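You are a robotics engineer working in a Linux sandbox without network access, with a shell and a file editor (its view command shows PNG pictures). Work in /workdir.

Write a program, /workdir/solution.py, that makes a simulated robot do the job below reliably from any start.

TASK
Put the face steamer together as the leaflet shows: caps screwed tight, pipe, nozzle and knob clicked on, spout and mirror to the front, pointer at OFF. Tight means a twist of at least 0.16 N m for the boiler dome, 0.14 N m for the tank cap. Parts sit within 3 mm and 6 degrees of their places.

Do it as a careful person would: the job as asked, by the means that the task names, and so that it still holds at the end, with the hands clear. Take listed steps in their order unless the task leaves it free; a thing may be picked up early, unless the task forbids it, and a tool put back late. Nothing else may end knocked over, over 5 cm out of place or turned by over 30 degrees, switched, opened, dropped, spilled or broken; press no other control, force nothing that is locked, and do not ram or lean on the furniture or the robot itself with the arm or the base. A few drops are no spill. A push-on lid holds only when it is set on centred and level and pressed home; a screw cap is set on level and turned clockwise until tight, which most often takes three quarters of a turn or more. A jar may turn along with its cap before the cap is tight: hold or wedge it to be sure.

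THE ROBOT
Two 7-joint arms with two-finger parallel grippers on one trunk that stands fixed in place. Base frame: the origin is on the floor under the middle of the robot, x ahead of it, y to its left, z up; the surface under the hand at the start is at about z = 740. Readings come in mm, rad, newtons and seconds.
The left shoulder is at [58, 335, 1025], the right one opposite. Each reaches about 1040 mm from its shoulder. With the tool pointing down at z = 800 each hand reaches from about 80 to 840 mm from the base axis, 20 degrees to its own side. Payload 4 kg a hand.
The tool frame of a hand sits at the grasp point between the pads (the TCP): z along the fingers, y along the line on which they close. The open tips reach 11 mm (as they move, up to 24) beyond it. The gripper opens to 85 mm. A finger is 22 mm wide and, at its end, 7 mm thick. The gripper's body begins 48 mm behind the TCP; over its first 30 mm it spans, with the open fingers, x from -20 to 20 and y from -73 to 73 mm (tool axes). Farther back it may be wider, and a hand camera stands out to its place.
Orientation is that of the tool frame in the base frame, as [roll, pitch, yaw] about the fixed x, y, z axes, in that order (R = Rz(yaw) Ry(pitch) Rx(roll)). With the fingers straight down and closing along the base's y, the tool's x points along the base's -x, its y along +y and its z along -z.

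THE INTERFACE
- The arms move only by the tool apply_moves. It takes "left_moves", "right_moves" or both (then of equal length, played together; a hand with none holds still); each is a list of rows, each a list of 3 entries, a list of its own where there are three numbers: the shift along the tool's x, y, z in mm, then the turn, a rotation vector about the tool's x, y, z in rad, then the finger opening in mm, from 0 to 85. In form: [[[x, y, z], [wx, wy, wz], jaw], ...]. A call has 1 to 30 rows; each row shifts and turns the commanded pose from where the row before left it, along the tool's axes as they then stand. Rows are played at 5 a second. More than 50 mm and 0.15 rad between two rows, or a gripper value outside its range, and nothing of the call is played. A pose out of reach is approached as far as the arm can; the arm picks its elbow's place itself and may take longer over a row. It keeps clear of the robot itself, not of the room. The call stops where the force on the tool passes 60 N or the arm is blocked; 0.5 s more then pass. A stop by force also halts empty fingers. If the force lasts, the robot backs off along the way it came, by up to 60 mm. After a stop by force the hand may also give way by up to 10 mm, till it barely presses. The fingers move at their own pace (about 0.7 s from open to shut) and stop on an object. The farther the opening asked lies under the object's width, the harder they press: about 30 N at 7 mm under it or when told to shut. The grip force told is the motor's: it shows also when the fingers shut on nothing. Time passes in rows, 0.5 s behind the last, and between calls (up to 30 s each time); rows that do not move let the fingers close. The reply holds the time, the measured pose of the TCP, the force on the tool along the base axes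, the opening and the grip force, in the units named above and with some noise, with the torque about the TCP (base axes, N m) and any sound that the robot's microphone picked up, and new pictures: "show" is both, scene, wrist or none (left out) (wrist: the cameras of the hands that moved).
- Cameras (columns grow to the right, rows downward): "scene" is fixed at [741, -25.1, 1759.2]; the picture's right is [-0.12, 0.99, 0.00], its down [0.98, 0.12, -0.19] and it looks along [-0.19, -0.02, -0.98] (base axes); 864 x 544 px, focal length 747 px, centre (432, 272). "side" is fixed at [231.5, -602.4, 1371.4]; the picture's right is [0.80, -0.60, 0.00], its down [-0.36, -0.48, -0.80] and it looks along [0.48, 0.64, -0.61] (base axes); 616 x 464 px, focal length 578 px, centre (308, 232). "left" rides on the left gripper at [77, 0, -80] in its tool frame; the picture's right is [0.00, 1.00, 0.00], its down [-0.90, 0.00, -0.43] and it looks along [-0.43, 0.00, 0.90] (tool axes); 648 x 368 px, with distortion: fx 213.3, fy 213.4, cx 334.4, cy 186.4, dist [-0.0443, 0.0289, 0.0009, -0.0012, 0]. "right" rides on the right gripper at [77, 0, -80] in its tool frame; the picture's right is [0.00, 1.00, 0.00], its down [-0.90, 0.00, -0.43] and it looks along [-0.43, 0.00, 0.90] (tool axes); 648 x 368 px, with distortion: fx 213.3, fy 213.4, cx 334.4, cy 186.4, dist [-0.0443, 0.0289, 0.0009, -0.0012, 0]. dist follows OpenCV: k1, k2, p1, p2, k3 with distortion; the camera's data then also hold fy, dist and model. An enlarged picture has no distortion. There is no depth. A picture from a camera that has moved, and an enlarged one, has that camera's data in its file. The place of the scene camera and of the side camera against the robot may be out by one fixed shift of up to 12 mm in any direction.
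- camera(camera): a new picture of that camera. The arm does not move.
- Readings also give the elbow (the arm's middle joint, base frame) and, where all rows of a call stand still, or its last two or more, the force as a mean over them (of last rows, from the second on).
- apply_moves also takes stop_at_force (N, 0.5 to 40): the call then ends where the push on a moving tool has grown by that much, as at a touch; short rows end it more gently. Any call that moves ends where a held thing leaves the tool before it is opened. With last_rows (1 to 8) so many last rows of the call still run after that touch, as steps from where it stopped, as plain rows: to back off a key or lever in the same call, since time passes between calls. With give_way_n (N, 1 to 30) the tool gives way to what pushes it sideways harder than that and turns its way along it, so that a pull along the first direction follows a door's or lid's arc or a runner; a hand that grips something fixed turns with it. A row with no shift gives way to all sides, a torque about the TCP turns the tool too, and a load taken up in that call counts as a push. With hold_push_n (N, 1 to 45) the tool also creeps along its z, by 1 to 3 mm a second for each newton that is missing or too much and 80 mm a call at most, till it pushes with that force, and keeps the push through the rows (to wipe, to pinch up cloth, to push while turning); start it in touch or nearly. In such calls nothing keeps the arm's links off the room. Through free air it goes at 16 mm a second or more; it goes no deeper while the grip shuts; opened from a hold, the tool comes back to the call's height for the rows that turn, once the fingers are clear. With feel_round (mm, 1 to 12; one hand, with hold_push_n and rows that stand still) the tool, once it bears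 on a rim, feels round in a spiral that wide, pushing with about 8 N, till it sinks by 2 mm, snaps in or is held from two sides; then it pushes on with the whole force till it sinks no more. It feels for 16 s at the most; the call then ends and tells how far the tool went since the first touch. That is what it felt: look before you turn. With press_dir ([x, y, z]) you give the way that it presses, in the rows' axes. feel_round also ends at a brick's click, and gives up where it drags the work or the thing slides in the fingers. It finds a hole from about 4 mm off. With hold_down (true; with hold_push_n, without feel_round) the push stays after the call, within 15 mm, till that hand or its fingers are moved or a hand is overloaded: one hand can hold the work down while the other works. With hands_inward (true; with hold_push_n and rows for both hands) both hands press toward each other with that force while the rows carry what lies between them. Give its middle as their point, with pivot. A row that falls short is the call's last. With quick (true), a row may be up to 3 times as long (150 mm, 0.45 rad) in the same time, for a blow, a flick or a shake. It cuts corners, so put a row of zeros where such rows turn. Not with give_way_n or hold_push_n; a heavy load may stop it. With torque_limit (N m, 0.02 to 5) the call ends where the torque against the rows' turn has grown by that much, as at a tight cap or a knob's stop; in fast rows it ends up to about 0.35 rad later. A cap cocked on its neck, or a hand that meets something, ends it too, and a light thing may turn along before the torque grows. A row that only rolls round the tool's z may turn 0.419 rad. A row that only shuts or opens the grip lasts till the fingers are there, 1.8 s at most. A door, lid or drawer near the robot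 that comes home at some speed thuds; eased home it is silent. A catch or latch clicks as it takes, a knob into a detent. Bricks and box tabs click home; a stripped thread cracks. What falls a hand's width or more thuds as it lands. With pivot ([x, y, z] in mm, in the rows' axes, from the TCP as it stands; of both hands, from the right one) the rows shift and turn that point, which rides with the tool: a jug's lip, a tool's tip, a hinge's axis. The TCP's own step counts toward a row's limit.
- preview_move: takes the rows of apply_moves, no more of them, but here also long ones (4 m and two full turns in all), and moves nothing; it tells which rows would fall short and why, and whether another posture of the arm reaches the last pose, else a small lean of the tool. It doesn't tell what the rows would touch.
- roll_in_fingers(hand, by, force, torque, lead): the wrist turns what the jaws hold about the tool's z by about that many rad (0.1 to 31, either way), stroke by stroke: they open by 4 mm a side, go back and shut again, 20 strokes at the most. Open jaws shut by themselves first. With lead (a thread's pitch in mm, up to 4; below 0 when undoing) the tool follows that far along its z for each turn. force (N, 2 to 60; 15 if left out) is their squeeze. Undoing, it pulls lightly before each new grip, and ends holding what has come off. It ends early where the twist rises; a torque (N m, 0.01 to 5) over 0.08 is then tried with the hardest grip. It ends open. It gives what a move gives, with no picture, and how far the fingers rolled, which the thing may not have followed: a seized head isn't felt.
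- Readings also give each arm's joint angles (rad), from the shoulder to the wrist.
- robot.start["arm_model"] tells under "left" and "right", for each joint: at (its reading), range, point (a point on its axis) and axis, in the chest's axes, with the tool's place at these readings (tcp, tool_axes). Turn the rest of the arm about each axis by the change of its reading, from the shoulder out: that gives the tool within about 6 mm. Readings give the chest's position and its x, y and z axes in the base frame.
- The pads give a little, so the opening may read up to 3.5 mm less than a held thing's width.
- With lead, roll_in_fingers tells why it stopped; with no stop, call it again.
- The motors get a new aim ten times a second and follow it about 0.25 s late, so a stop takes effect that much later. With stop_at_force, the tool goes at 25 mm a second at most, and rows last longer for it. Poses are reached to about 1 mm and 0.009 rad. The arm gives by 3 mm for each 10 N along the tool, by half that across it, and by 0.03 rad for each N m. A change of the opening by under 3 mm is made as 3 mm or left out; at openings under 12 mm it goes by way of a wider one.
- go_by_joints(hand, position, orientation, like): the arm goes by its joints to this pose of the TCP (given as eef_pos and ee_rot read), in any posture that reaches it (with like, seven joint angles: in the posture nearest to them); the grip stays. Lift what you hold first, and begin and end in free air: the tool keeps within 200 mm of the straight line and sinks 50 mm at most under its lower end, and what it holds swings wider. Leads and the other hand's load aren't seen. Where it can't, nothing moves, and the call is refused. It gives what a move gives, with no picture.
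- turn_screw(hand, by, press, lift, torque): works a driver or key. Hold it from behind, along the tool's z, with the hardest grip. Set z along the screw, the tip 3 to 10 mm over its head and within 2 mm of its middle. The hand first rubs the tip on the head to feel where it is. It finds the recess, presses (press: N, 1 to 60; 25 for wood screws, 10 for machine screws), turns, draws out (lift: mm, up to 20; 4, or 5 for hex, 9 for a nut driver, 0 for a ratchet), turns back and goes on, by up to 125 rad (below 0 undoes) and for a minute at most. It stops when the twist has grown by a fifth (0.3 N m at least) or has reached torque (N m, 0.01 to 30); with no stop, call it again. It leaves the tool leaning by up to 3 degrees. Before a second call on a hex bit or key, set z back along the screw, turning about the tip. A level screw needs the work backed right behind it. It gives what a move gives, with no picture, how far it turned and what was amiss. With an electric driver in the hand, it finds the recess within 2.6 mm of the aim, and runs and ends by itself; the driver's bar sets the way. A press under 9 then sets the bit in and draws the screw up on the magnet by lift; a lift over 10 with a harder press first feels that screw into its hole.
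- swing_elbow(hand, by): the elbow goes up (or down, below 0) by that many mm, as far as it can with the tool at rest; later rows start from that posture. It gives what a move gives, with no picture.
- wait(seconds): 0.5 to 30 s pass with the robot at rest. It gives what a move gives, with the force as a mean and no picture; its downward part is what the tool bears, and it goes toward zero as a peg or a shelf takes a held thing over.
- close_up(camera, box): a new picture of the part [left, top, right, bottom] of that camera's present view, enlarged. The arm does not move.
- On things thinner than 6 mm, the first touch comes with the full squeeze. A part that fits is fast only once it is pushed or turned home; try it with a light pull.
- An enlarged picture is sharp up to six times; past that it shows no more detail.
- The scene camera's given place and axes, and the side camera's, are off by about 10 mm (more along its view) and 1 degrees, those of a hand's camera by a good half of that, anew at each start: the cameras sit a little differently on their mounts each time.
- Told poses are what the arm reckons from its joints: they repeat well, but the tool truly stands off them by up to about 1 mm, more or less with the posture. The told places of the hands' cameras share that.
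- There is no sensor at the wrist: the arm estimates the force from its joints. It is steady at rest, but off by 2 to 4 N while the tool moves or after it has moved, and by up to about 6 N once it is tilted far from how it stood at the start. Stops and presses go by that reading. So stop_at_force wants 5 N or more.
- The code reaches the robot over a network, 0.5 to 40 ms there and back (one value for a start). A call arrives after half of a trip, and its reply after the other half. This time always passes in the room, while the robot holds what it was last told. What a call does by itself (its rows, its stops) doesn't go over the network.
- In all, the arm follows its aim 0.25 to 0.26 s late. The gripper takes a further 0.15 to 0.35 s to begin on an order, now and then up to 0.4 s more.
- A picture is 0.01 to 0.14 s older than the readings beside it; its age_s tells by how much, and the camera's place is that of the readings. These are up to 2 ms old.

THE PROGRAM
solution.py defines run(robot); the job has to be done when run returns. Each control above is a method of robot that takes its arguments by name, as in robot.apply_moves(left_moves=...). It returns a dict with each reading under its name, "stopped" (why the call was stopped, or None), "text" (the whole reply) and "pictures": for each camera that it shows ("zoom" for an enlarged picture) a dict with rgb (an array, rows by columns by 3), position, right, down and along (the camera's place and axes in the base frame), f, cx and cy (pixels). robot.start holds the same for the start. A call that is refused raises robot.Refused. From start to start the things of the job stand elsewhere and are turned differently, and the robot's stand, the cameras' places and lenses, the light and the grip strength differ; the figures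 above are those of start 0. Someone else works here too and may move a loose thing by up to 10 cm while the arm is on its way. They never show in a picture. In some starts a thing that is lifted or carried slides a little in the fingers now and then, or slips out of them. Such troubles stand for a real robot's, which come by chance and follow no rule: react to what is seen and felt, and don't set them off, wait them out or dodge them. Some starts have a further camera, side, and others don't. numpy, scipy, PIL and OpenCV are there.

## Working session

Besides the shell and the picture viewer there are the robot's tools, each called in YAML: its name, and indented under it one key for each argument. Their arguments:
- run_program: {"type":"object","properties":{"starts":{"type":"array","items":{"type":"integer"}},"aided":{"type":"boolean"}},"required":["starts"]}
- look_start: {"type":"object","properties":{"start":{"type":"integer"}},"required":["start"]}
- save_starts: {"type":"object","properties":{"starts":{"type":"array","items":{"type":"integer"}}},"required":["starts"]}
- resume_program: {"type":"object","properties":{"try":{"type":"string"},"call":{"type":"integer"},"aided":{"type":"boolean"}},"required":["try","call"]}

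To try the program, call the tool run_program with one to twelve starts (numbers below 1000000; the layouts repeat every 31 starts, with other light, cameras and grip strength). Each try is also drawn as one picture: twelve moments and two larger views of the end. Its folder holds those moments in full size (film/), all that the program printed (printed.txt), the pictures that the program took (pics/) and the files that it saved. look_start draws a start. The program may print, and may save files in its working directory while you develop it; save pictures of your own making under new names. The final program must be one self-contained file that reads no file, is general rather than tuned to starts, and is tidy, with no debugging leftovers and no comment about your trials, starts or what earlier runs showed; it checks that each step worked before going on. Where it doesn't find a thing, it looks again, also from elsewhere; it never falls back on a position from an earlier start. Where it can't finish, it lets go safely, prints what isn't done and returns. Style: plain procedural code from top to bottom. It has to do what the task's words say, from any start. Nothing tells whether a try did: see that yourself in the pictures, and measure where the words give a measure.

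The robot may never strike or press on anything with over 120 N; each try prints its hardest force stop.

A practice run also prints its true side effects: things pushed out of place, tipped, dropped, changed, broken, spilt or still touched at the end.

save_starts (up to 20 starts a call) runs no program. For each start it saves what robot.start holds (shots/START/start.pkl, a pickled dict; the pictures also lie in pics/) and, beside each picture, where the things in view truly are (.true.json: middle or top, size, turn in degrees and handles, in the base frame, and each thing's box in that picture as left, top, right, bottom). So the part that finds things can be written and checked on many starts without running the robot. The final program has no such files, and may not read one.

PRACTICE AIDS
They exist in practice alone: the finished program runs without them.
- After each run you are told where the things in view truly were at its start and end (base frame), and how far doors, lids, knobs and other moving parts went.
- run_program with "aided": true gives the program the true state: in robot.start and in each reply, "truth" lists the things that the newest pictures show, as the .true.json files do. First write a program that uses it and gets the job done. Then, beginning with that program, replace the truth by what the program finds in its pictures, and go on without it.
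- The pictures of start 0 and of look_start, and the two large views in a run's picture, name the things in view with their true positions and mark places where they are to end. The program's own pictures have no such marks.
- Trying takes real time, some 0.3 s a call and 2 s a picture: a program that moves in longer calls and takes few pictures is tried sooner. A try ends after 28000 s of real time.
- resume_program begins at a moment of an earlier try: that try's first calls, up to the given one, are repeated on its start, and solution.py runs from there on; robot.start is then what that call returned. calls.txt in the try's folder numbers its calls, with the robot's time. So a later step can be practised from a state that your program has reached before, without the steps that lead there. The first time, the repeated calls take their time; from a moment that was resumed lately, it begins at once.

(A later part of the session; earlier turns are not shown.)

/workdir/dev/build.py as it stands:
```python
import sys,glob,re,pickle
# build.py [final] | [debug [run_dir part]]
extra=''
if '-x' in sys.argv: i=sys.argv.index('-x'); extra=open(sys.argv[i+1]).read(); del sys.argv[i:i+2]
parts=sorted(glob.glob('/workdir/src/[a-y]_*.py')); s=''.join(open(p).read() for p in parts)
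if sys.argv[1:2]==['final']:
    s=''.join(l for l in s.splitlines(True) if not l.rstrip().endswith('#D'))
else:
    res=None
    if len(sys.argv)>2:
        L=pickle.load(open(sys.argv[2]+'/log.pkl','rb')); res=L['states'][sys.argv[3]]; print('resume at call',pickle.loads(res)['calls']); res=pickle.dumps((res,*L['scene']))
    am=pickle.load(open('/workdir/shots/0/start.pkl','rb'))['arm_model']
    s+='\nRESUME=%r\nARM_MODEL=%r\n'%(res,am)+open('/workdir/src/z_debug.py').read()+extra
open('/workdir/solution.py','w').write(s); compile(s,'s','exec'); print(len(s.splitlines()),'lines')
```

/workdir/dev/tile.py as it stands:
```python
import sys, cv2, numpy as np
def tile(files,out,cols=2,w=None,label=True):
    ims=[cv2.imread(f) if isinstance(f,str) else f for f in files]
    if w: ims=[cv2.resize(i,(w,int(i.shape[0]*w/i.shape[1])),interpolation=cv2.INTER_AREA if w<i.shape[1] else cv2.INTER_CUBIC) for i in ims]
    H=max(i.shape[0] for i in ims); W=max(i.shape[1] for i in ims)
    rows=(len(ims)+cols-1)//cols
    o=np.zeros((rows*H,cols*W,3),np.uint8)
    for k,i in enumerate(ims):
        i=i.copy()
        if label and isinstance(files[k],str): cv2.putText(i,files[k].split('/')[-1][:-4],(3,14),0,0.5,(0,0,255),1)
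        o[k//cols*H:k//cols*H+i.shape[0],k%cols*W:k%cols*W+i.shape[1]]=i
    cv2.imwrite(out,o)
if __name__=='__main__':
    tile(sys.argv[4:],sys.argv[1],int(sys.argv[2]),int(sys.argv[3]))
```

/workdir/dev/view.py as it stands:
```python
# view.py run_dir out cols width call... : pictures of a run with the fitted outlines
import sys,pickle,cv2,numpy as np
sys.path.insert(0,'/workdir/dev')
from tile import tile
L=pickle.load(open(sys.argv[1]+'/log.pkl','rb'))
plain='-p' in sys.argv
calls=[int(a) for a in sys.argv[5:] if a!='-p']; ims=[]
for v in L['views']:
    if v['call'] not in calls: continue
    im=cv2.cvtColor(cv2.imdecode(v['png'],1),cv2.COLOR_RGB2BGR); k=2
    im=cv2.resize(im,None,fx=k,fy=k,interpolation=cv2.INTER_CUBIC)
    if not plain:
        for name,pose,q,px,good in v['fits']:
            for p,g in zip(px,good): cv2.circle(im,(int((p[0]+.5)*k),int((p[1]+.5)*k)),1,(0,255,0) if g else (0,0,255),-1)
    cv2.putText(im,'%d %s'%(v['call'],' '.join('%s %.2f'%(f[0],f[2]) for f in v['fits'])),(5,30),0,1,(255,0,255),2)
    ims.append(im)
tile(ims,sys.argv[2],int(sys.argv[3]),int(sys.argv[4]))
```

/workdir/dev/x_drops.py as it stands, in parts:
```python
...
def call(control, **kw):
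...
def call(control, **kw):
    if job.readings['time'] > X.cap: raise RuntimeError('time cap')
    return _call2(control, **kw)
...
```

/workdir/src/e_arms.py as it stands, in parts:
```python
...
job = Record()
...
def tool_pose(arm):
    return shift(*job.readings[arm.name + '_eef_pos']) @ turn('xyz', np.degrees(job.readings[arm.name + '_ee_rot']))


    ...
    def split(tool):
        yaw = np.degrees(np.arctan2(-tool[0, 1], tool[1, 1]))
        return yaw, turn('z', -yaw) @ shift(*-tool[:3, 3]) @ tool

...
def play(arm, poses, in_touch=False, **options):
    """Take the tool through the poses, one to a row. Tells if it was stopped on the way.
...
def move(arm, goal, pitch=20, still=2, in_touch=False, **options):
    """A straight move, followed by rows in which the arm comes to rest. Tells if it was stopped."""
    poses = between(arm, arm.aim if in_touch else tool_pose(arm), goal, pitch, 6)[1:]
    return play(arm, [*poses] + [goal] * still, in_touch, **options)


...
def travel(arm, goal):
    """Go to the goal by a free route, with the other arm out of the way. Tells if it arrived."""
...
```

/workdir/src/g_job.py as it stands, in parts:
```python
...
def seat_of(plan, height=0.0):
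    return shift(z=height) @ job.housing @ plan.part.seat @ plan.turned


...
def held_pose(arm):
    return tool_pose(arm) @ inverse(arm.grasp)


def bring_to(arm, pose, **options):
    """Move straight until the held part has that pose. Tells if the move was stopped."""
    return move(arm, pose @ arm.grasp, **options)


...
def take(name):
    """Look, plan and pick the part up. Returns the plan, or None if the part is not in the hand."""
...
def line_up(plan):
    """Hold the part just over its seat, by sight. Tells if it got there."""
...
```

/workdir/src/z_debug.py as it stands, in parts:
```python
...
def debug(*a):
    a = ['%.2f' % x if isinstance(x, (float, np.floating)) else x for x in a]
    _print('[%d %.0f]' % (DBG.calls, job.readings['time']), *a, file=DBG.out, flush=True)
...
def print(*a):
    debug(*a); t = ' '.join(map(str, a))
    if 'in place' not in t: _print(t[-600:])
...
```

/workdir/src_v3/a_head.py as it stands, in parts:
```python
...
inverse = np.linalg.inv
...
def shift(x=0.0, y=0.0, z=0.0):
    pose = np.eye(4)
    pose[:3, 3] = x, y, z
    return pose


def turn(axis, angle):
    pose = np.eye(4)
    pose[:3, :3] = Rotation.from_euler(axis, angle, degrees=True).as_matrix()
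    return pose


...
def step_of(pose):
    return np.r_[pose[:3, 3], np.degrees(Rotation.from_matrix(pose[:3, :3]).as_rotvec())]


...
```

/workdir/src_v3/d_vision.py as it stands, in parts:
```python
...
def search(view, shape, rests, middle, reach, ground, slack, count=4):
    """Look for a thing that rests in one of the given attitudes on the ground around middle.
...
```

View /tmp/k.png

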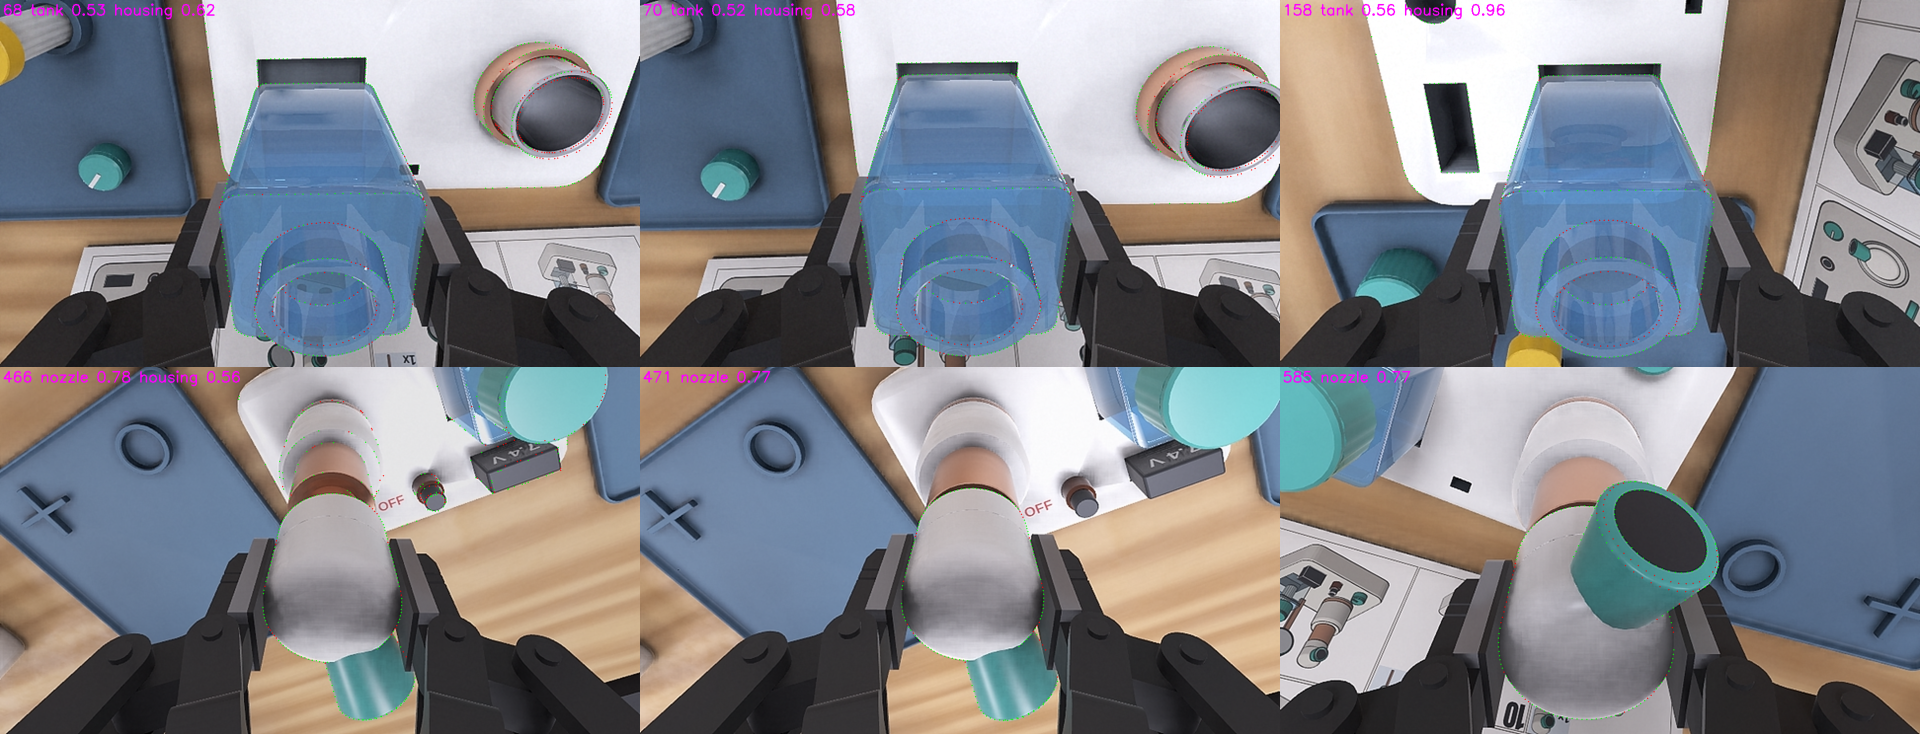

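```bash
cd /workdir && for d in runs/01[3-9]_* runs/020_*; do awk '/===== nozzle/{f=1;next} /=====/{f=0} f' $d/dbg.txt | grep "plan\|  down\|press\|thud\|pop" | sed 's/^\[[0-9 ]*\] *//; s/plan nozzle //; s/w 42.0 //; s/tilt.*wind/wind/; s/bend.*//; s/| stopped.*//' | head -4 | tr '\n' ' ' | cut -c1-230 | sed "s|^|${d:5} |"; echo; done | grep -v '^$'
```

```text
018_start100 left cost 2.3 lean 8 wind 14->37  left cost 2.1 lean 8 wind 15->37  down [-0.43  0.09  5.41  0.34  0.08  0.06] [0.1, 2.4, 0.7] press [-0.08 -0.34  0.44  0.5  -0.54  0.09] [-3.7, 2.6, 18.1] 
018_start94 left cost 3.8 lean 0 wind 110->160  left cost 3.7 lean 0 wind 109->160  down [ 0.02 -0.14  6.88 -0.07 -0.19 -0.02] [2.5, -0.5, -2.9] press [-0.53 -0.07  0.88 -0.09  0.4  -0.16] [-4.9, 4.6, 22.4] 
018_start95 left cost 4.2 lean 0 wind 113->176  left cost 4.3 lean 0 wind 120->176  down [ 0.63  0.6   5.81  0.1  -0.02 -0.3 ] [-0.7, -0.3, -0.3] press [-0.91  0.72  1.15 -0.09  0.4  -0.32] [-5.7, 2.2, 22.6] 
018_start96 left cost 5.7 lean -12 wind 106->193  left cost 5.7 lean -12 wind 105->193  down [-0.26  0.43  5.26 -0.26  0.15  0.31] [2.3, 0.4, -0.1] press [ 0.26 -0.11  0.23 -0.35  0.72 -0.12] [-2.9, 2.6, 17.9] 
018_start97 left cost 5.9 lean -12 wind 111->195  left cost 5.9 lean -12 wind 110->195  left cost 5.5 lean -12 wind 95->195  down [ 0.31  0.43  6.31 -0.06  0.    0.01] [-3.0, -0.1, 1.3] 
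018_start98 left cost 4.4 lean 0 wind 117->181  left cost 4.7 lean 0 wind 128->181  down [ 0.02  0.86  5.6   0.03 -0.19 -0.2 ] [-1.7, 1.9, 0.7] press [-0.4   0.28  0.11  0.09  0.57  0.11] [-6.7, 3.1, 18.7] 
019_start101 left cost 4.9 lean -12 wind 101->169  left cost 5.0 lean -12 wind 107->169  down [ 0.48  0.55  6.22  0.58 -0.05 -0.04] [-1.0, 0.9, 0.8] press [-1.05 -0.31  0.13  0.2   0.49  0.03] [-4.8, 1.3, 19.6] 
019_start102 left cost 5.4 lean 0 wind 122->189  down [-0.12 -0.02  6.46 -0.22  0.11  0.41] [2.0, -1.1, -1.6] press [ 0.26 -0.65  0.23 -0.32  0.69  0.32] [-4.4, 3.3, 21.4] 
019_start103 left cost 4.5 lean 0 wind 121->165  down [-0.31  0.08  6.6  -0.02  0.12  0.29] [1.8, 2.8, 0.7] press [ 0.37  0.1   0.1   0.49  0.97 -0.04] [-5.8, 3.8, 20.5] 
019_start104 left cost 5.2 lean -12 wind 105->175  down [-0.12  0.4   5.12  0.23  0.27  0.44] [-2.1, -2.3, 0.4] press [ 0.67  0.39  0.43  0.23 -0.03 -0.13] [-0.8, -1.2, 3.6] 
019_start105 left cost 5.1 lean -12 wind 106->172  down [-0.41  0.2   5.18 -0.    0.1   0.04] [-1.3, 1.0, 7.5] press [-0.18  0.48 -0.68  0.32  0.49  0.02] [-2.3, 2.6, 18.0] 
019_start106 left cost 5.0 lean -12 wind 105->169  left cost 5.0 lean -12 wind 105->169  down [-0.37  0.45  5.9   0.06  0.02  0.1 ] [1.1, -0.2, -3.1] press [ 0.23 -0.24  0.61  0.31  0.61  0.06] [-5.9, 3.3, 19.9] 
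019_start107 left cost 5.2 lean -12 wind 106->177  down [ 0.36  0.37  5.32  0.19 -0.14 -0.34] [-1.4, -1.4, 8.4] press [-0.29  0.63 -0.06  0.37  0.38  0.05] [-4.8, 0.7, 18.7] 
020_start124 left cost 5.0 lean 0 wind 122->176  down [-0.2   0.03  7.28 -0.05  0.35 -0.14] [-0.9, 1.7, -1.8] ! heard: thud press [-0.    0.59 16.78  0.02  0.    0.18] [-1.4, 1.9, 1.3] 
020_start125 left cost 3.7 lean 0 wind 111->158  down [-0.24  0.24  5.43  0.11  0.09 -0.17] [0.5, -1.0, 1.1] press [-0.65 -0.32  1.69 -0.09  0.52  0.12] [-5.2, 1.4, 20.4] 
020_start127 left cost 5.7 lean -12 wind 106->194  down [ 0.17  0.13  4.93  0.13 -0.07 -0.01] [0.4, -0.8, 1.6] press [-0.33  0.84 -0.83 -0.38  0.6   0.29] [-5.2, 2.5, 20.2] 
020_start128 left cost 5.8 lean -12 wind 110->192  down [ 0.36  0.25  4.93  0.01  0.03 -0.13] [0.9, -0.9, -0.6] press [ 0.22 -0.54  0.38 -0.13  0.83  0.2 ] [-3.0, 2.9, 18.9] 
020_start132 left cost 4.8 lean -12 wind 101->168  down [-0.28 -0.15  6.04  0.12  0.13  0.53] [0.9, -0.6, -0.7] press [ 0.1  -0.4  -0.   -0.14  0.6   0.21] [-4.8, 1.5, 19.8] 
020_start135 left cost 5.2 lean -12 wind 104->177  down [ 0.06  0.63  5.    0.43 -0.39  0.07] [-1.6, 2.0, 9.1] press [ 1.9  -0.74 -0.65  0.25  0.49 -0.19] [-2.9, 1.2, 1.9] 
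020_start138 left cost 5.4 lean -12 wind 107->181  down [ 0.1   0.08  4.76 -0.04  0.17  0.26] [0.8, 2.4, -0.6] press [ 0.27 -0.24 -0.96  0.06  0.61 -0.17] [-6.0, 5.7, 20.8] 
020_start139 left cost 5.7 lean -22 wind 93->171  down [-0.3   0.17  4.95 -0.22  0.01 -0.11] [-0.6, 0.3, 1.3] press [ 0.73 -0.16 -0.56  0.35  0.63  0.21] [-4.2, 2.0, 18.5] 
020_start140 left cost 5.4 lean -12 wind 111->180  down [-0.03 -0.43  5.35 -0.15 -0.06 -0.14] [-0.7, -0.8, 1.6] press [0.26 0.03 0.26 0.19 0.43 0.07] [-3.9, 1.5, 18.5] 
020_start141 left cost 5.2 lean -12 wind 107->174  down [ 0.24  0.56  5.38  0.43 -0.02 -0.12] [1.9, -0.9, 1.1] press [-0.44 -0.44  1.85  0.07  0.26  0.12] [-2.7, 2.5, 17.9] 
020_start142 left cost 5.2 lean 0 wind 127->177  down [ 0.04 -0.12  6.05  0.06  0.05 -0.37] [-0.4, 0.6, -0.8] press [ 0.08 -0.41  0.42 -0.32  0.57  0.28] [-5.4, 2.2, 19.8] 
020_start143 left cost 5.4 lean 0 wind 121->197  down [-0.12 -0.3   5.3   0.08  0.04 -0.26] [0.6, 1.7, 0.9] press [-0.74  0.17  0.42 -0.03  0.63 -0.09] [-4.1, 4.9, 23.1] awk: fatal: cannot open file `runs/013_start1/dbg.txt' for reading: No such file or directory
awk: fatal: cannot open file `runs/013_start2/dbg.txt' for reading: No such file or directory
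awk: fatal: cannot open file `runs/013_start3/dbg.txt' for reading: No such file or directory
awk: fatal: cannot open file `runs/013_start4/dbg.txt' for reading: No such file or directory
awk: fatal: cannot open file `runs/014_start1/dbg.txt' for reading: No such file or directory
awk: fatal: cannot open file `runs/014_start32/dbg.txt' for reading: No such file or directory
awk: fatal: cannot open file `runs/014_start35/dbg.txt' for reading: No such file or directory
awk: fatal: cannot open file `runs/014_start4/dbg.txt' for reading: No such file or directory
awk: fatal: cannot open file `runs/015_start31/dbg.txt' for reading: No such file or directory
awk: fatal: cannot open file `runs/015_start33/dbg.txt' for reading: No such file or directory
awk: fatal: cannot open file `runs/015_start34/dbg.txt' for reading: No such file or directory
awk: fatal: cannot open file `runs/015_start35/dbg.txt' for reading: No such file or directory
awk: fatal: cannot open file `runs/015_start36/dbg.txt' for reading: No such file or directory
awk: fatal: cannot open file `runs/015_start37/dbg.txt' for reading: No such file or directory
awk: fatal: cannot open file `runs/015_start38/dbg.txt' for reading: No such file or directory
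awk: fatal: cannot open file `runs/015_start39/dbg.txt' for reading: No such file or directory
awk: fatal: cannot open file `runs/016_start34/dbg.txt' for reading: No such file or directory
awk: fatal: cannot open file `runs/016_start35/dbg.txt' for reading: No such file or directory
awk: fatal: cannot open file `runs/017_start63/dbg.txt' for reading: No such file or directory
awk: fatal: cannot open file `runs/017_start65/dbg.txt' for reading: No such file or directory
awk: fatal: cannot open file `runs/017_start66/dbg.txt' for reading: No such file or directory
awk: fatal: cannot open file `runs/017_start70/dbg.txt' for reading: No such file or directory
awk: fatal: cannot open file `runs/017_start71/dbg.txt' for reading: No such file or directory
awk: fatal: cannot open file `runs/017_start72/dbg.txt' for reading: No such file or directory
awk: fatal: cannot open file `runs/017_start73/dbg.txt' for reading: No such file or directory
awk: fatal: cannot open file `runs/017_start74/dbg.txt' for reading: No such file or directory
awk: fatal: cannot open file `runs/017_start75/dbg.txt' for reading: No such file or directory
awk: fatal: cannot open file `runs/017_start76/dbg.txt' for reading: No such file or directory
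awk: fatal: cannot open file `runs/017_start77/dbg.txt' for reading: No such file or directory
awk: fatal: cannot open file `runs/017_start78/dbg.txt' for reading: No such file or directory
```

```bash
cd /workdir && export OMP_NUM_THREADS=1 && python3 dev/view.py runs/020_start124 /tmp/k.png 3 640 480 483 485 487 -p; ls runs/020_start124/film
```

```text
00_0s.png
01_38s.png
02_87s.png
03_143s.png
04_199s.png
05_287s.png
06_400s.png
07_552s.png
08_721s.png
09_886s.png
10_986s.png
11_1106s.png
```

View /tmp/k.png

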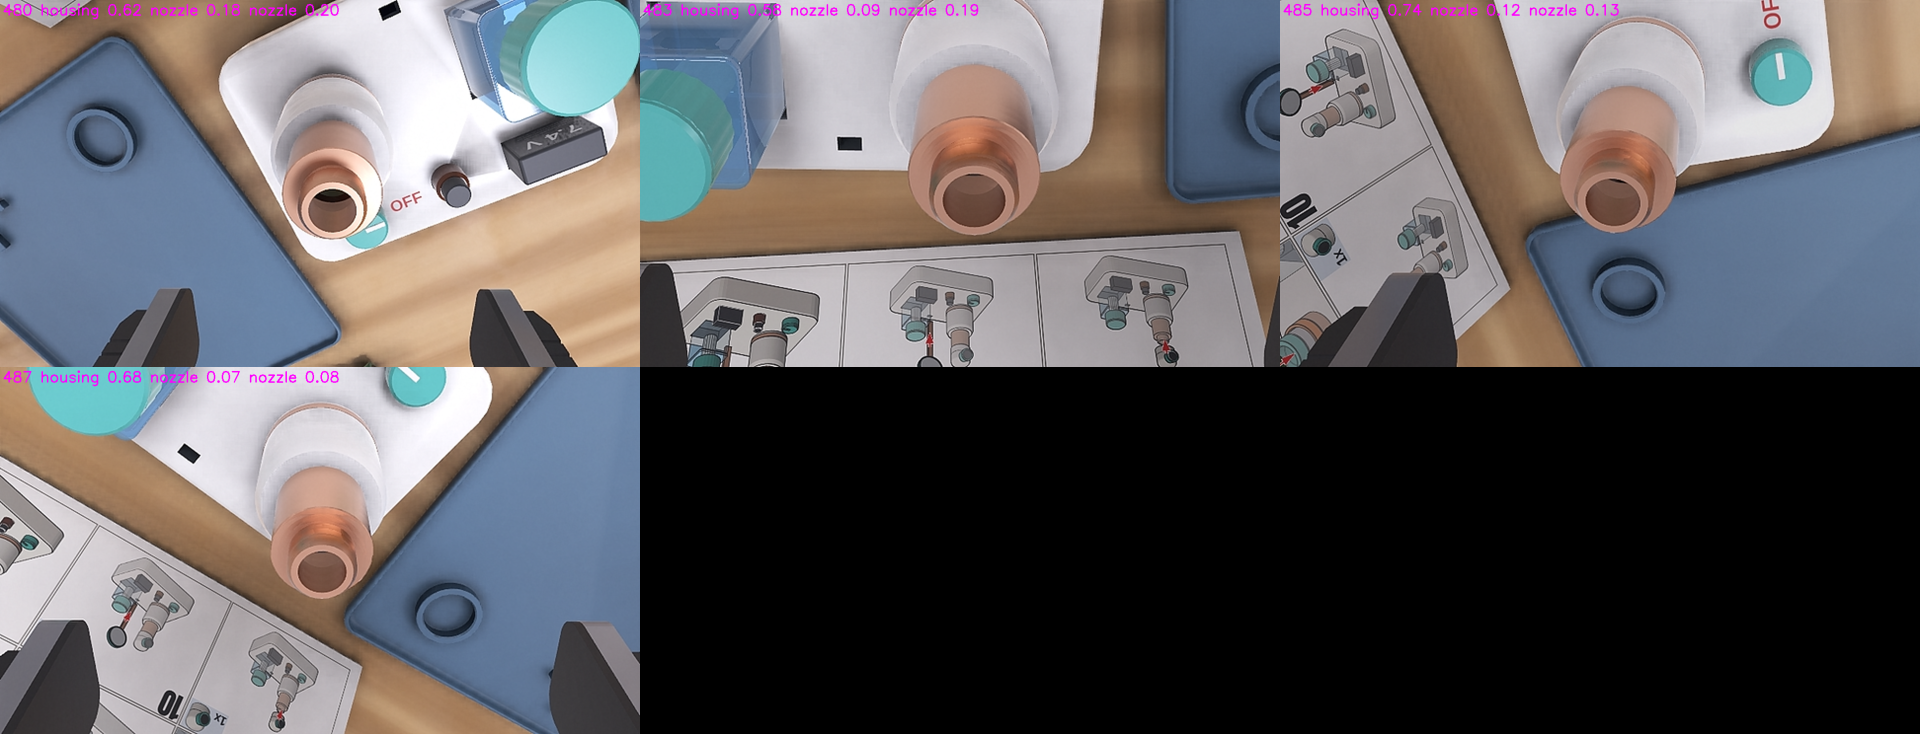

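```bash
cd /workdir && grep -l "feel_round" -r dev src* 2>/dev/null; grep -l "feel" runs/*/printed.txt | head; ls dev; for d in runs/018_* runs/019_* runs/020_*; do awk '/===== tank/{f=1;next} /=====/{f=0} f' $d/dbg.txt | grep "plan\|  down" | awk '/plan/{printf " | w%s ", $(NF-2-($NF=="staged"))} /down/{printf "."}' | sed "s|^|${d:5} |"; echo; done
```

```text
src_v1/g_job.py
ba.py
build.py
fallen0.pkl
fallen1.pkl
he.pkl
he0.pkl
kit0.py
leaf_a.png
leaf_b.png
leaf_c.png
leaf_d.png
leaf_e.png
leaf_f.png
leaflet.png
lib.py
mosaic.py
part.sh
pp.pkl
show.py
show2.py
sim0.py
sub.py
t1.png
t2.png
t3.png
t_about.py
t_bat.py
t_bias.py
t_col.py
t_col2.py
t_cuc.py
t_cuc2.py
t_cuc3.py
t_dims.py
t_fall.py
t_fplan.py
t_house.py
t_ins.py
t_insp.py
t_joints.py
t_knob.py
t_look.py
t_mir.py
t_mirror.py
t_over.py
t_parts.py
t_plan.py
t_reach.py
t_reg.py
t_scene.py
t_scores.py
t_screw.py
t_shape.py
t_spots.py
t_stat.py
t_wb.py
tile.py
view.py
x_drops.py
xlib.py
018_start100  | w102->36  | w100->19  | w68->137  | w93->33  | w183->26  | w92->33  | w186->28  | w186->28  | w179->26  | w186->28  | w62->130  | w101->33  | w180->26  | w87->33  | w95->33  | w107->33  | w83->26  | w88->33  | w186->28  | w59->130 
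018_start93  | w95->27  | w147->30  | w83->18  | w147->30  | w105->27  | w90->18  | w101->27  | w179->25  | w76->89  | w90->18  | w84->18  | w91->18  | w148->30  | w84->18  | w85->18  | w89->18  | w44->147  | w90->18  | w45->55  | w90->18 
018_start94  | w116->50  | w38->154  | w41->154  | w60->53  | w106->119  | w58->159  | w87->43  | w125->137  | w124->137  | w125->137  | w125->137  | w100->39  | w81->51  | w133->137  | w128->137  | w136->148  | w126->137  | w135->195  | w125->137  | w137->195 
018_start95  | w99->33  | w87->201  | w49->43  | w45->146  | w126->23  | w76->58  | w89->22  | w127->79  | w85->202  | w138->101  | w111->165  | w32->156  | w46->196  | w43->41  | w26->156  | w84->58  | w128->129  | w34->156  | w54->196  | w124->141 
018_start96  | w110->11  | w81->31  | w86->25  | w48->17  | w66->79  | w104->108  | w113->120  | w45->26  | w44->26  | w137->43  | w5->79  | w102->108  | w139->43  | w139->43  | w139->43  | w89->23  | w45->17  | w42->54  | w138->43  | w137->42 
018_start97  | w85->101  | w123->26  | w123->26  | w84->101 .
018_start98  | w16->22  | w13->22  | w8->22 .
018_start99  | w83->25  | w85->25 ......
019_start101  | w99->36  | w134->37  | w55->36 .
019_start102  | w91->17  | w91->17 ..
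019_start103  | w102->38  | w99->38 .
019_start104  | w14->26  | w111->26 .............. | w66->98 .
019_start105  | w90->30  | w90->30  | w90->30 .
019_start106  | w97->27  | w97->27 .......
019_start107  | w14->24  | w103->24 .
019_start108  | w82->21  | w78->21 .
020_start124  | w95->27 .............. | w95->117 .
020_start125  | w116->50 .
020_start127  | w110->11 ...
020_start128  | w86->102 ..
020_start132  | w100->36 .......
020_start135  | w112->26 .
020_start138  | w13->24 .
020_start139  | w82->21 ..
020_start140  | w88->18 .............. | w88->107 .
020_start141  | w88->29 .......
020_start142  | w79->31 ....
020_start143  | w87->100 ..
```

```bash
cd /workdir && grep -n -B22 -A14 "feel_round" src_v1/g_job.py; grep -h "feel\|felt" -r runs/*/printed.txt | head
```

```text
211-
212-
213-def insert(arm, plan):
214-    """Lower the held part into its seat. Tells if it went in as far as it goes by itself."""
215-    name = arm.held
216-    part = PARTS[name]
217-
218-    def height():
219-        return held_pose(arm)[2, 3] - seat_of(name, plan)[2, 3]
220-
221-    if not travel(arm, seat_of(name, plan, part.entry + 20) @ arm.grasp):
222-        return False
223-    for _ in range(4):
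224-        if not line_up(arm, plan):
225-            return False
226-        debug('  aim', step_of(inverse(seat_of(name, plan)) @ held_pose(arm)))  #D
227-        depth = {'drop': part.rests, 'screw': part.rests - 2}.get(part.finish, -1.5)
228-        depth -= DEEPER.get(name, 0)  #D
229-        bring_to(arm, seat_of(name, plan, depth) @ debug_offset(name), pitch=4, stop_at_force=8)
230-        debug('  down', step_of(inverse(seat_of(name, plan)) @ held_pose(arm)), job.readings[arm.name + '_wrist_force'])  #D
231-        if holding(arm) and height() > part.rests + 3 + DEEPER.get(name, 0) and part.finish != 'drop':
232-            down = (-tool_pose(arm)[2, :3]).tolist()
233:            reply = play(arm, [tool_pose(arm)] * 2, hold_push_n=8, feel_round=4, press_dir=down)
234-            debug('  felt', step_of(inverse(seat_of(name, plan)) @ held_pose(arm)), [l for l in reply['text'].splitlines() if 'fe' in l])  #D
235-        if holding(arm) and height() < part.rests + 3 + DEEPER.get(name, 0):
236-            return True
237-        move(arm, shift(z=part.entry + 5 - height()) @ tool_pose(arm), pitch=6)
238-    return False
239-
240-
241-# -------------------------------------------------------------------------------- fastening
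242-
243-TIGHTENING_TORQUE, THREAD_PITCH = 0.3, 3
244-
245-
246-def screw_on(arm, plan):
247-    """Turn the held cap clockwise, stroke by stroke. Tells if it has become tight.
[168 344]   felt [-5.01  4.11  3.02  0.22 -0.52 -0.1 ] []
```

```bash
cd /workdir && for d in runs/018_start9[789] runs/019_* runs/020_*; do awk '/===== tank/{f=1;next} /=====/{f=0} f' $d/dbg.txt | grep "plan\|  down\|check\|chose" | sed 's/^\[[0-9 ]*\] *//; s/plan tank //; s/w 51.6 //; s/tilt.*wind/wind/; s/bend.*//; s/| stopped.*//' | awk '/^(left|right)/{p=$0} /^chose/{c=$0} /^down/{n++; d=$0} /^check/{print p, n, d, "|", substr(c,15), "|", substr($0,1,55)}' | sed 's/\] \[[-0-9., ]*\] |/] |/' | cut -c1-250 | sed "s|^|${d:5} |";  done
```

```text
018_start97 right cost 1.5 lean 0 wind 84->101  1 down [-0.13 -0.02  0.26 -0.32  0.07 -0.07] | 2.00 true-est [ 0.8  0.2 -0.5] tilt 0/0 yaw 89 | check 0.37/0.32 [-0.16 -0.35  0.71  0.08  0.06 -0.06] [
018_start98 right cost 3.5 lean 8 wind 8->22  1 down [-0.74  0.14  1.04  0.32  0.16 -0.01] | 2.20 true-est [ 0.6 -0.6 -0.5] tilt 0/0 yaw -91 | check 0.32/0.34 [-0.59  0.21  0.62 -0.08  0.09  0.  ] [
018_start99 right cost 0.8 lean 0 wind 85->25  6 down [ 1.04  0.23  0.59  0.04  0.12 -0.02] | 1.90 true-est [ 0.2 -0.3  0.3] tilt 1/0 yaw 179 | check 0.31/0.32 [ 0.86  0.1   0.71 -0.08  0.06  0.09] [
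019_start101 right cost 1.4 lean 8 wind 55->36  1 down [-0.24  0.13  0.65 -0.04  0.15  0.26] | 2.00 true-est [ 0.6  0.8 -0.7] tilt 0/0 yaw 90 | check 0.19/0.17 [-0.32  0.34  0.58  0.26 -0.    0.14] [
019_start102 right cost 1.5 lean 0 wind 91->17  2 down [ 0.11 -0.12  0.3   0.13 -0.1   0.04] | 2.10 true-est [ 0.9 -0.6 -0.3] tilt 0/0 yaw 180 | check 0.28/0.29 [ 0.12 -0.01  0.63 -0.03 -0.2  -0.06] [
019_start103 right cost 1.5 lean 0 wind 99->38  1 down [ 0.33  0.5   0.16  0.14 -0.    0.  ] | 2.00 true-est [ 0.5 -0.1 -0.1] tilt 0/0 yaw -89 | check 0.34/0.36 [ 0.36  0.6   0.65  0.02  0.11 -0.  ] [
019_start104 right cost 3.7 lean -22 wind 66->98  15 down [-0.06  0.17  0.27  0.13  0.18 -0.1 ] | 2.00 true-est [-0.  -0.1  0.2] tilt 0/0 yaw 90 | check 0.34/0.27 [ 0.03 -0.24  1.06 -0.36  0.08 -0.01] [
019_start105 right cost 0.9 lean 0 wind 90->30  1 down [-0.17  0.15  0.69  0.04  0.3  -0.36] | 1.90 true-est [0.9 0.  0.3] tilt 0/0 yaw -90 | check 0.33/0.30 [-0.2   0.42  0.54  0.15  0.   -0.26] [
019_start106 right cost 1.2 lean 0 wind 97->27  7 down [-0.36  0.41  0.53 -0.07  0.06 -0.1 ] | 2.00 true-est [ 0.4  0.  -0.5] tilt 0/0 yaw -90 | check 0.29/0.30 [-0.2   0.54  0.58 -0.01 -0.    0.55] [
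019_start107 right cost 2.1 lean 0 wind 103->24  1 down [ 0.04  0.12  0.31  0.17 -0.04 -0.29] | 2.00 true-est [ 0.8 -0.2  0.4] tilt 0/0 yaw 180 | check 0.37/0.33 [ 0.22  0.21  0.57 -0.07 -0.09  0.22] [
019_start108 right cost 1.6 lean 0 wind 78->21  1 down [ 0.06 -0.13  0.32  0.   -0.05 -0.08] | 2.00 true-est [ 0.2 -0.  -0.1] tilt 0/0 yaw 90 | check 0.35/0.33 [ 0.22 -0.28  0.65 -0.13  0.01  0.11] [
020_start124 right cost 2.5 lean 0 wind 95->117  15 down [-0.46  0.11  0.29  0.12  0.21  0.01] | 1.80  | check 0.34/0.34 [-0.35 -0.2   0.69  0.05 -0.11  0.01] [
020_start125 right cost 2.5 lean 8 wind 116->50  1 down [-0.02 -0.02 -0.25 -0.03  0.06 -0.03] | 2.00  | check 0.31/0.29 [ 0.59 -0.    0.3   0.11  0.11 -0.32] [
020_start127 right cost 3.8 lean 8 wind 110->11  3 down [-0.27 -0.27  0.08 -0.13 -0.07  0.04] | 2.00  | check 0.29/0.26 [ 0.18 -0.33  0.41 -0.11  0.11 -0.05] [
020_start128 right cost 1.5 lean 0 wind 86->102  2 down [ 0.19  0.02  0.17  0.03 -0.05 -0.05] | 2.10  | check 0.34/0.31 [ 0.57  0.18  0.57 -0.03 -0.09  0.14] [
020_start132 right cost 2.2 lean 8 wind 100->36  7 down [-0.52  0.6   0.26 -0.22  0.26  0.08] | 2.10  | check 0.32/0.31 [-0.33  0.8   0.53 -0.18 -0.04  0.19] [
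020_start135 right cost 2.8 lean 8 wind 112->26  1 down [ 0.54 -0.68  0.44  0.11 -0.1  -0.15] | 1.80  | check 0.28/0.28 [ 0.4  -0.27  0.62  0.16 -0.05  0.45] [
020_start138 right cost 2.2 lean 0 wind 13->24  1 down [ 0.34  0.17  0.19 -0.02  0.05 -0.13] | 2.10  | check 0.28/0.25 [ 0.28  0.49  0.79  0.2   0.16 -0.01] [
020_start139 right cost 1.8 lean 0 wind 82->21  2 down [ 0.   -0.12  0.52 -0.09  0.13  0.24] | 2.00  | check 0.35/0.32 [ 0.3  -0.05  0.61 -0.   -0.1   0.39] [
020_start140 right cost 1.7 lean 0 wind 88->107  15 down [ 0.14  0.25 -0.12  0.15  0.02 -0.2 ] | 2.00  | check 0.36/0.32 [ 0.01  0.55  0.49  0.25 -0.01 -0.18] [
020_start141 right cost 1.5 lean 0 wind 88->29  7 down [ 0.58  0.44  0.37  0.16 -0.14 -0.01] | 2.10  | check 0.30/0.27 [ 0.69  0.13  0.67  0.02 -0.    0.14] [
020_start142 right cost 0.6 lean 0 wind 79->31  4 down [-0.16 -0.44  0.11  0.12  0.    0.07] | 2.10  | check 0.33/0.31 [ 0.18 -0.34  0.54  0.05 -0.14 -0.09] [
020_start143 right cost 1.5 lean 0 wind 87->100  2 down [-0.06 -0.62 -0.05  0.   -0.03  0.02] | 2.10  | check 0.37/0.37 [ 0.17 -0.33  0.55  0.16 -0.21 -0.03] [
```

```bash
cd /workdir && f=$(grep -l "felt" runs/*/printed.txt); echo $f; grep -B14 -A12 "felt" $f | cut -c1-200; python3 dev/build.py debug runs/020_start124 tank
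```

```text
runs/011_start0/printed.txt
[153 300] plan dome left cost 0.1 lean 0 spin 50 turned 70 
[154 305]    miss [-1.08 -0.95 -0.29  0.13 -0.21  0.29] [-0.129, 0.501, -0.155, 1.791, 0.101, 0.853, 2.199]
[155 305] plan dome left cost 0.1 lean 0 spin 50 turned 70 
[157 308]   hover 0.58 [-0.1  -0.38  0.22 -0.   -0.01  0.  ] true-est [ 1.1 -0.2 -1. ] tilt 0/0 yaw 0
[160 314]   grip 60.00 29.70 [ 0.7   0.25 -0.45 -0.17  0.21  0.18]
[163 320]   held 0.65/0.66 [ 0.41 -0.22 -0.06  0.01 -0.08  0.  ] [ 0.55 -0.2  -0.2   0.01  0.01  0.  ] w 60.00
[163 320]        true-est [ 0.2 -0.9 -0.1] tilt 0/0 yaw 0
[163 320]   housing 0.67 [ 0.03 -0.25 -0.02  0.01 -0.   -0.12]
[165 321]   held 0.64/0.65 [ 0.2  -0.07 -0.08  0.   -0.04  0.01] [ 0.31 -0.06 -0.19  0.01  0.03  0.  ] w 60.00
[165 321]        true-est [-0.4 -0.2 -0.6] tilt 0/0 yaw 0
[165 321]   housing 0.64 [ 0.09  0.11 -0.07  0.01 -0.   -0.1 ]
[166 322]   aim [ 0.23  0.22 58.21  0.11 -0.04 -0.1 ]
[167 326]    ! stopped in row 13 (left hand): the force on the tool changed by as much as was asked
[167 326]   down [-0.13  0.45 17.91 -0.38 -0.16 -0.21] [1.5, 0.4, -0.3]
[168 344]   felt [-5.01  4.11  3.02  0.22 -0.52 -0.1 ] []
[169 347]   stroke (np.int64(-49), np.int64(175)) turned 49 z 2.6 [0.4, 0.0, 0.17] [-7.8, 7.7, 14.9] 59.60
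[173 363]    ! stopped in row 24 (left hand): the torque grew by the amount asked
[173 363]   stroke (np.int64(-49), np.int64(175)) turned 210 z -4.9 [0.01, 0.16, 0.15] [2.2, 0.0, 1.9] 58.80
[177 371]   stroke (np.int64(-49), np.int64(175)) turned 266 z 2.8 [-0.31, -0.27, 0.1] [4.4, -5.5, 5.2] 59.20
[181 386]   stroke (np.int64(-49), np.int64(175)) turned 440 z 2.5 [-0.01, -0.07, 0.12] [3.9, -3.5, 4.2] 60.00
[185 400]   stroke (np.int64(-49), np.int64(175)) turned 615 z -5.3 [0.21, -0.21, 0.04] [-1.0, -3.2, -8.0] 59.60
[189 415]    ! stopped in row 19 (left hand): the torque grew by the amount asked
[189 415]   stroke (np.int64(-49), np.int64(175)) turned 739 z 2.8 [0.06, 0.02, 0.15] [1.1, 0.5, 0.3] 58.80
[193 420]    ! stopped in row 4 (left hand): the torque grew by the amount asked
[193 420]   stroke (np.int64(-49), np.int64(175)) turned 754 z 0.1 [0.23, 0.17, -0.01] [1.0, -0.5, 0.6] 59.60
[194 420]    screw stop hand -159.6 part 139.00 [658.0, 69.0, 834.0] housing -90.00 [0.23, 0.17, -0.01]
[198 425]    screw regrip hand -123.5 part 139.00 [658.0, 69.0, 834.0] housing -90.00 [0.26, 0.33, 0.07]
resume at call 57
1750 lines
```

```bash
cd /workdir && cat > dev/x_feel.py <<'E'

def assemble(name):
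    if name != X_NAME: return
    job.alarms = []
    plan = None
    while plan is None: plan = take(name)
    arm, part = plan.arm, plan.part
    def off(): return step_of(inverse(seat_of(plan)) @ held_pose(arm))
    travel(arm, seat_of(plan, part.entry + 25) @ arm.grasp)
    for k in range(16):
        line_up(plan)
        aside = shift(*(1.3 if k < 12 else 0) * turn('z', 60 * (k // 2) + 20)[:2, 0])
        for above in (6, 3): bring_to(arm, aside @ seat_of(plan, part.entry + above), still=0)
        a = off()
        stopped = bring_to(arm, aside @ seat_of(plan, -1.5), pitch=4, stop_at_force=8)
        b = off(); t = job.readings['time']
        if b[2] > part.rests + 4:
            down = (-tool_pose(arm)[2, :3]).tolist()
            if k % 2 == 0:
                r = call('apply_moves', **{arm.name + '_moves': [[[0, 0, 0], [0, 0, 0], float(arm.opening)]] * 2}, hold_push_n=8, feel_round=2.5, press_dir=down)
                arm.aim = tool_pose(arm)
                txt = [l[:200] for l in r['text'].splitlines() if not any(l.startswith(p) for p in ('left', 'right', 'time', 'chest'))]
            else:
                txt = []
                base = shift(z=-1.8) @ tool_pose(arm)
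                for ring in (0.6, 1.2, 1.8, 2.4):
                    play(arm, [shift(*ring * turn('z', a)[:2, 0]) @ base for a in range(0, 361, 45)], in_touch=True)
                    txt.append(off()[:3].round(1).tolist())
                    if off()[2] < b[2] - 1.2: break
                bring_to(arm, shift(z=-1.5 - off()[2]) @ held_pose(arm), pitch=4, stop_at_force=8)
            debug('X', 'feel' if k % 2 == 0 else 'own', a[:3], b[:3], '->', off(), 't %.0f' % (job.readings['time'] - t), job.readings[arm.name + '_wrist_force'], txt)
        else:
            debug('X direct', a[:3], b)
        move(arm, shift(z=part.entry + 9 - off()[2]) @ tool_pose(arm), pitch=6, still=0)
    raise RuntimeError('done')
X_NAME = 'tank'
E
python3 dev/build.py debug runs/020_start124 tank -x dev/x_feel.py
```

```text
resume at call 57
1786 lines
```

resume_program:
  try: "020_start124"
  call: 57

```text
start 124: the program ran to its end; ended at 363 s after 162 calls; force stops 0; side effects: fs tank is still touched; picture: runs/021_start124/film.png
truly, at the start (base frame, mm): steamer housing middle [642.0, 15.0, 772.0], turned -91.0 degrees; boiler cup middle [521.0, 212.0, 772.0], turned -88.0 degrees; sealing ring middle [711.0, 345.0, 755.0], turned -88.0 degrees; herb basket middle [716.0, 220.0, 759.0], turned -88.0 degrees; cucumber chunk middle [668.0, 278.0, 764.0], turned -88.0 degrees; water tank middle [520.0, -301.0, 790.0], turned -91.0 degrees; filter cartridge middle [622.0, -183.0, 779.0], turned -91.0 degrees; battery pack middle [620.0, -303.0, 772.0], turned -91.0 degrees; scent vial middle [571.0, -242.0, 768.0], turned -91.0 degrees; stem mirror middle [716.0, -309.0, 821.0], turned -91.0 degrees; boiler dome middle [521.0, 337.0, 783.0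], turned -88.0 degrees; steam pipe middle [616.0, 211.0, 771.0], turned -88.0 degrees; nozzle head middle [618.0, 347.0, 769.0], turned -123.0 degrees; tank cap middle [522.0, -181.0, 758.0], turned -91.0 degrees; timer knob middle [717.0, -179.0, 753.0], turned -41.0 degrees; blue boiler tray middle [619.0, 276.0, 746.0], turned -88.0 degrees
truly, at the end (base frame, mm): steamer housing middle [642.0, 15.0, 772.0], turned -91.0 degrees; boiler cup middle [657.0, 66.0, 794.0], turned -99.0 degrees; sealing ring middle [711.0, 345.0, 755.0], turned -88.0 degrees; herb basket middle [716.0, 220.0, 759.0], turned -88.0 degrees; cucumber chunk middle [668.0, 278.0, 764.0], turned -88.0 degrees; water tank middle [666.0, -40.0, 845.0], turned -1.0 degrees; filter cartridge middle [622.0, -183.0, 779.0], turned -91.0 degrees; battery pack middle [620.0, -303.0, 772.0], turned -91.0 degrees; scent vial middle [571.0, -242.0, 768.0], turned -91.0 degrees; stem mirror middle [716.0, -309.0, 821.0], turned -91.0 degrees; boiler dome middle [521.0, 337.0, 783.0], turned -88.0 degrees; steam pipe middle [616.0, 211.0, 771.0], turned -88.0 degrees; nozzle head middle [618.0, 347.0, 769.0], turned -123.0 degrees; tank cap middle [522.0, -181.0, 758.0], turned -91.0 degrees; timer knob middle [717.0, -179.0, 753.0], turned -41.0 degrees; steamer leaflet middle [887.0, -8.0, 873.0], turned -90.0 degrees
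Traceback (most recent call last):
  File "solution.py", line 1748, in run
    try: _run(robot)
         ~~~~^^^^^^^
  File "solution.py", line 1675, in run
    assemble(name)
    ~~~~~~~~^^^^^^
  File "solution.py", line 1785, in assemble
    raise RuntimeError('done')
RuntimeError: done
```

```bash
cd /workdir; grep "\] X " runs/021_start124/dbg.txt | cut -c1-420
```

```text
[75 145] X feel [-1.64 -0.5  22.25] [-2.01 -0.73 20.15] -> [-0.03  0.75 -0.04  0.18  0.5  -0.03] t 8 [-0.3, -1.5, 0.2] ['the right tool went since the first touch: [-2.2, -0.8, -19.9]', 'stopped in row 2 (right hand): it sank and bears again, or is held from two sides; the commanded pose is now the measured one']
[84 157] X own [-1.09 -0.   22.87] [-1.21  0.05 20.37] -> [-0.79 -0.24  0.77  0.13 -0.24  0.29] t 7 [-3.7, 0.6, 3.5] [[-1.0, -0.1, 20.4], [-1.2, 0.5, 18.5]]
[93 171] X feel [-0.65 -1.36 23.08] [-1.12 -1.72 20.58] -> [ 0.42 -0.17  0.89  0.24  0.8  -0.01] t 7 [-1.7, -0.5, 1.0] ['the right tool went since the first touch: [-2.1, -1.2, -19.6]', 'stopped in row 2 (right hand): it sank and bears again, or is held from two sides; the commanded pose is now the measured one']
[104 187] X own [-0.39 -0.87 24.07] [-0.74 -1.   20.97] -> [-0.08 -0.88 20.77 -0.08 -0.52 -0.15] t 10 [-3.7, 0.5, 0.5] [[-1.3, -1.0, 20.9], [-1.9, -0.8, 20.9], [0.1, -1.2, 20.7], [0.0, -0.8, 20.8]]
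[113 199] X feel [ 0.51 -0.96 23.57] [ 0.01 -1.64 19.77] -> [ 0.48  0.34  0.47 -0.22  0.34 -0.41] t 5 [-1.1, -0.6, 1.1] ['the right tool went since the first touch: [-0.5, -1.4, -19.7]', 'stopped in row 2 (right hand): it sank and bears again, or is held from two sides; the commanded pose is now the measured one']
[123 214] X own [ 1.32 -0.51 22.41] [ 0.25 -1.31 20.31] -> [-0.14 -0.48  0.41  0.13 -0.06 -0.05] t 10 [-3.6, -2.7, 2.3] [[0.4, -1.3, 20.2], [-0.2, -1.0, 20.2], [-0.1, -0.2, 18.6]]
[129 223] X direct [ 0.75 -0.49 23.35] [ 0.39 -0.04  0.35 -0.15  0.19  0.17]
[139 237] X own [ 1.47 -0.47 23.01] [ 1.46 -0.32 20.71] -> [ 0.11 -0.03  0.71  0.    0.03 -0.07] t 9 [-1.9, 0.4, 2.8] [[1.8, -0.2, 20.6], [1.8, 0.5, 20.3], [0.2, 0.7, 18.3]]
[146 248] X feel [ 0.08  1.21 23.14] [-0.46  0.9  20.84] -> [ 0.74  0.23  1.55 -0.6   0.51 -0.31] t 6 [-0.3, 0.2, -0.4] ['the right tool went since the first touch: [-1.7, -0.3, -19.5]', 'stopped in row 2 (right hand): it sank and bears again, or is held from two sides; the commanded pose is now the measured one']
[157 265] X own [ 0.47  1.48 22.12] [-0.18  1.27 20.92] -> [-0.03  0.12 16.22 -0.38 -0.19 -0.14] t 11 [-3.3, 1.4, 0.0] [[-0.5, 1.1, 20.9], [-1.1, 1.7, 20.9], [-1.4, 2.2, 20.9], [-0.1, 0.4, 17.3]]
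[166 288] X feel [-2.03  0.72 23.93] [-1.66  1.45 20.32] -> [-0.56  3.12 20.63 -0.07  0.36 -1.17] t 17 [0.3, 2.2, 7.1] ['the right tool went since the first touch: [-1.5, -2.0, 0.2]']
[179 305] X own [-0.59  0.13 22.9 ] [-1.94  0.34 20.3 ] -> [-0.31  0.53 16.3   0.2  -0.43 -0.07] t 10 [-2.8, -0.4, 0.0] [[-1.5, 0.3, 20.4], [-1.9, 2.0, 20.1], [-2.9, 2.2, 20.1], [-0.1, 0.5, 17.1]]
[188 319] X feel [-0.31 -0.2  23.22] [-0.51 -0.15 20.12] -> [ 0.53  0.02  0.94 -1.16  0.15  0.02] t 8 [-0.6, 0.1, 0.4] ['the right tool went since the first touch: [-0.8, -1.5, -19.3]', 'stopped in row 2 (right hand): it sank and bears again, or is held from two sides; the commanded pose is now the measured one']
[198 334] X own [ 0.02 -1.14 23.37] [-0.18 -1.45 20.27] -> [-0.3  -0.02  0.57  0.38 -0.26 -0.08] t 9 [-4.8, -1.1, 2.0] [[-0.2, -1.4, 20.6], [-0.5, -0.4, 20.4], [-0.3, -0.0, 17.8]]
[205 345] X feel [-0.96 -0.38 23.08] [-0.9  -0.17 20.38] -> [ 0.67 -0.48  0.48  0.17 -0.12 -0.18] t 5 [-0.1, -1.0, 1.3] ['the right tool went since the first touch: [-0.9, 0.4, -19.9]', 'stopped in row 2 (right hand): it sank and bears again, or is held from two sides; the commanded pose is now the measured one']
[216 362] X own [-0.73 -0.01 23.66] [-0.9  -0.11 20.27] -> [ 0.4  -0.25  0.66  0.02 -0.43  0.08] t 11 [-5.1, 1.3, 1.2] [[-1.5, 0.0, 20.1], [-1.5, 0.5, 20.2], [-1.7, 0.2, 20.6], [0.2, 0.5, 17.7]]
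```

```bash
cd /workdir && cat > dev/t_catch.py <<'E'
import sys,re,collections
H=collections.defaultdict(list)
for d in sys.argv[1:]:
    name=None; seq=[]
    for l in open(d+'/dbg.txt'):
        if '=====' in l or '] plan' in l:
            if len(seq)>1: H[name].append(d[5:8]+'/'+d.split('start')[1]+':'+','.join(seq))
            seq=[]
            if '=====' in l: name=l.split()[3]
        m=re.search(r'  (down|felt) \[(.*?)\]',l)
        if m: seq.append('f'*(m[1]=='felt')+'%.0f'%float(m[2].split()[2]))
    if len(seq)>1: H[name].append(d[5:8]+'/'+d.split('start')[1]+':'+','.join(seq))
for n,v in H.items(): print(n,' '.join(v))
E
python3 dev/t_catch.py runs/018_* runs/019_* runs/020_* | cut -c1-900
```

```text
mirror 018/93:21,21,20,20,0 018/95:6,26,27,27,27,27,27,26,26,26,25,25,25,24 018/99:26,7,27,7,7,7,7,7,27,7,8,27,27,27 019/107:19,-0
dome 018/94:19,19,19,5 019/103:20,5 020/141:19,4
knob 018/96:6,0 018/98:7,7,6,7,2 019/101:6,1 019/108:16,14,16,16,14,15,16,16,16,15,13,13,16,16 020/127:7,6,8,8,8,2 020/132:5,6,5,6,0 020/141:6,-1
vial 018/98:19,1 019/102:18,0 019/108:23,5,24,23,23,4,24,23,24,24,24,4,4,24 019/108:22,20,23,22,21,3,22,22,23,22,22,2 020/128:18,0 020/140:19,0
tank 018/99:20,20,20,20,21,1 019/102:20,0 019/104:20,19,20,20,20,20,20,21,21,20,20,20,21,21 019/106:20,20,21,20,20,20,1 020/124:20,18,20,20,21,20,21,20,20,20,20,20,20,20 020/127:20,20,0 020/128:20,0 020/132:20,20,20,20,20,20,0 020/139:20,1 020/140:19,20,20,20,20,20,20,20,20,20,20,20,20,20 020/141:20,20,20,20,20,20,0 020/142:21,20,20,0 020/143:20,-0
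battery 018/99:27,1 019/105:27,1 019/107:25,0 019/108:25,25,24,24,-0 020/124:25,1 020/125:24,0 020/138:24,0 020/140:25,26,27,27,1
cup 020/124:34,-0
cucumber 020/138:3,-0
```

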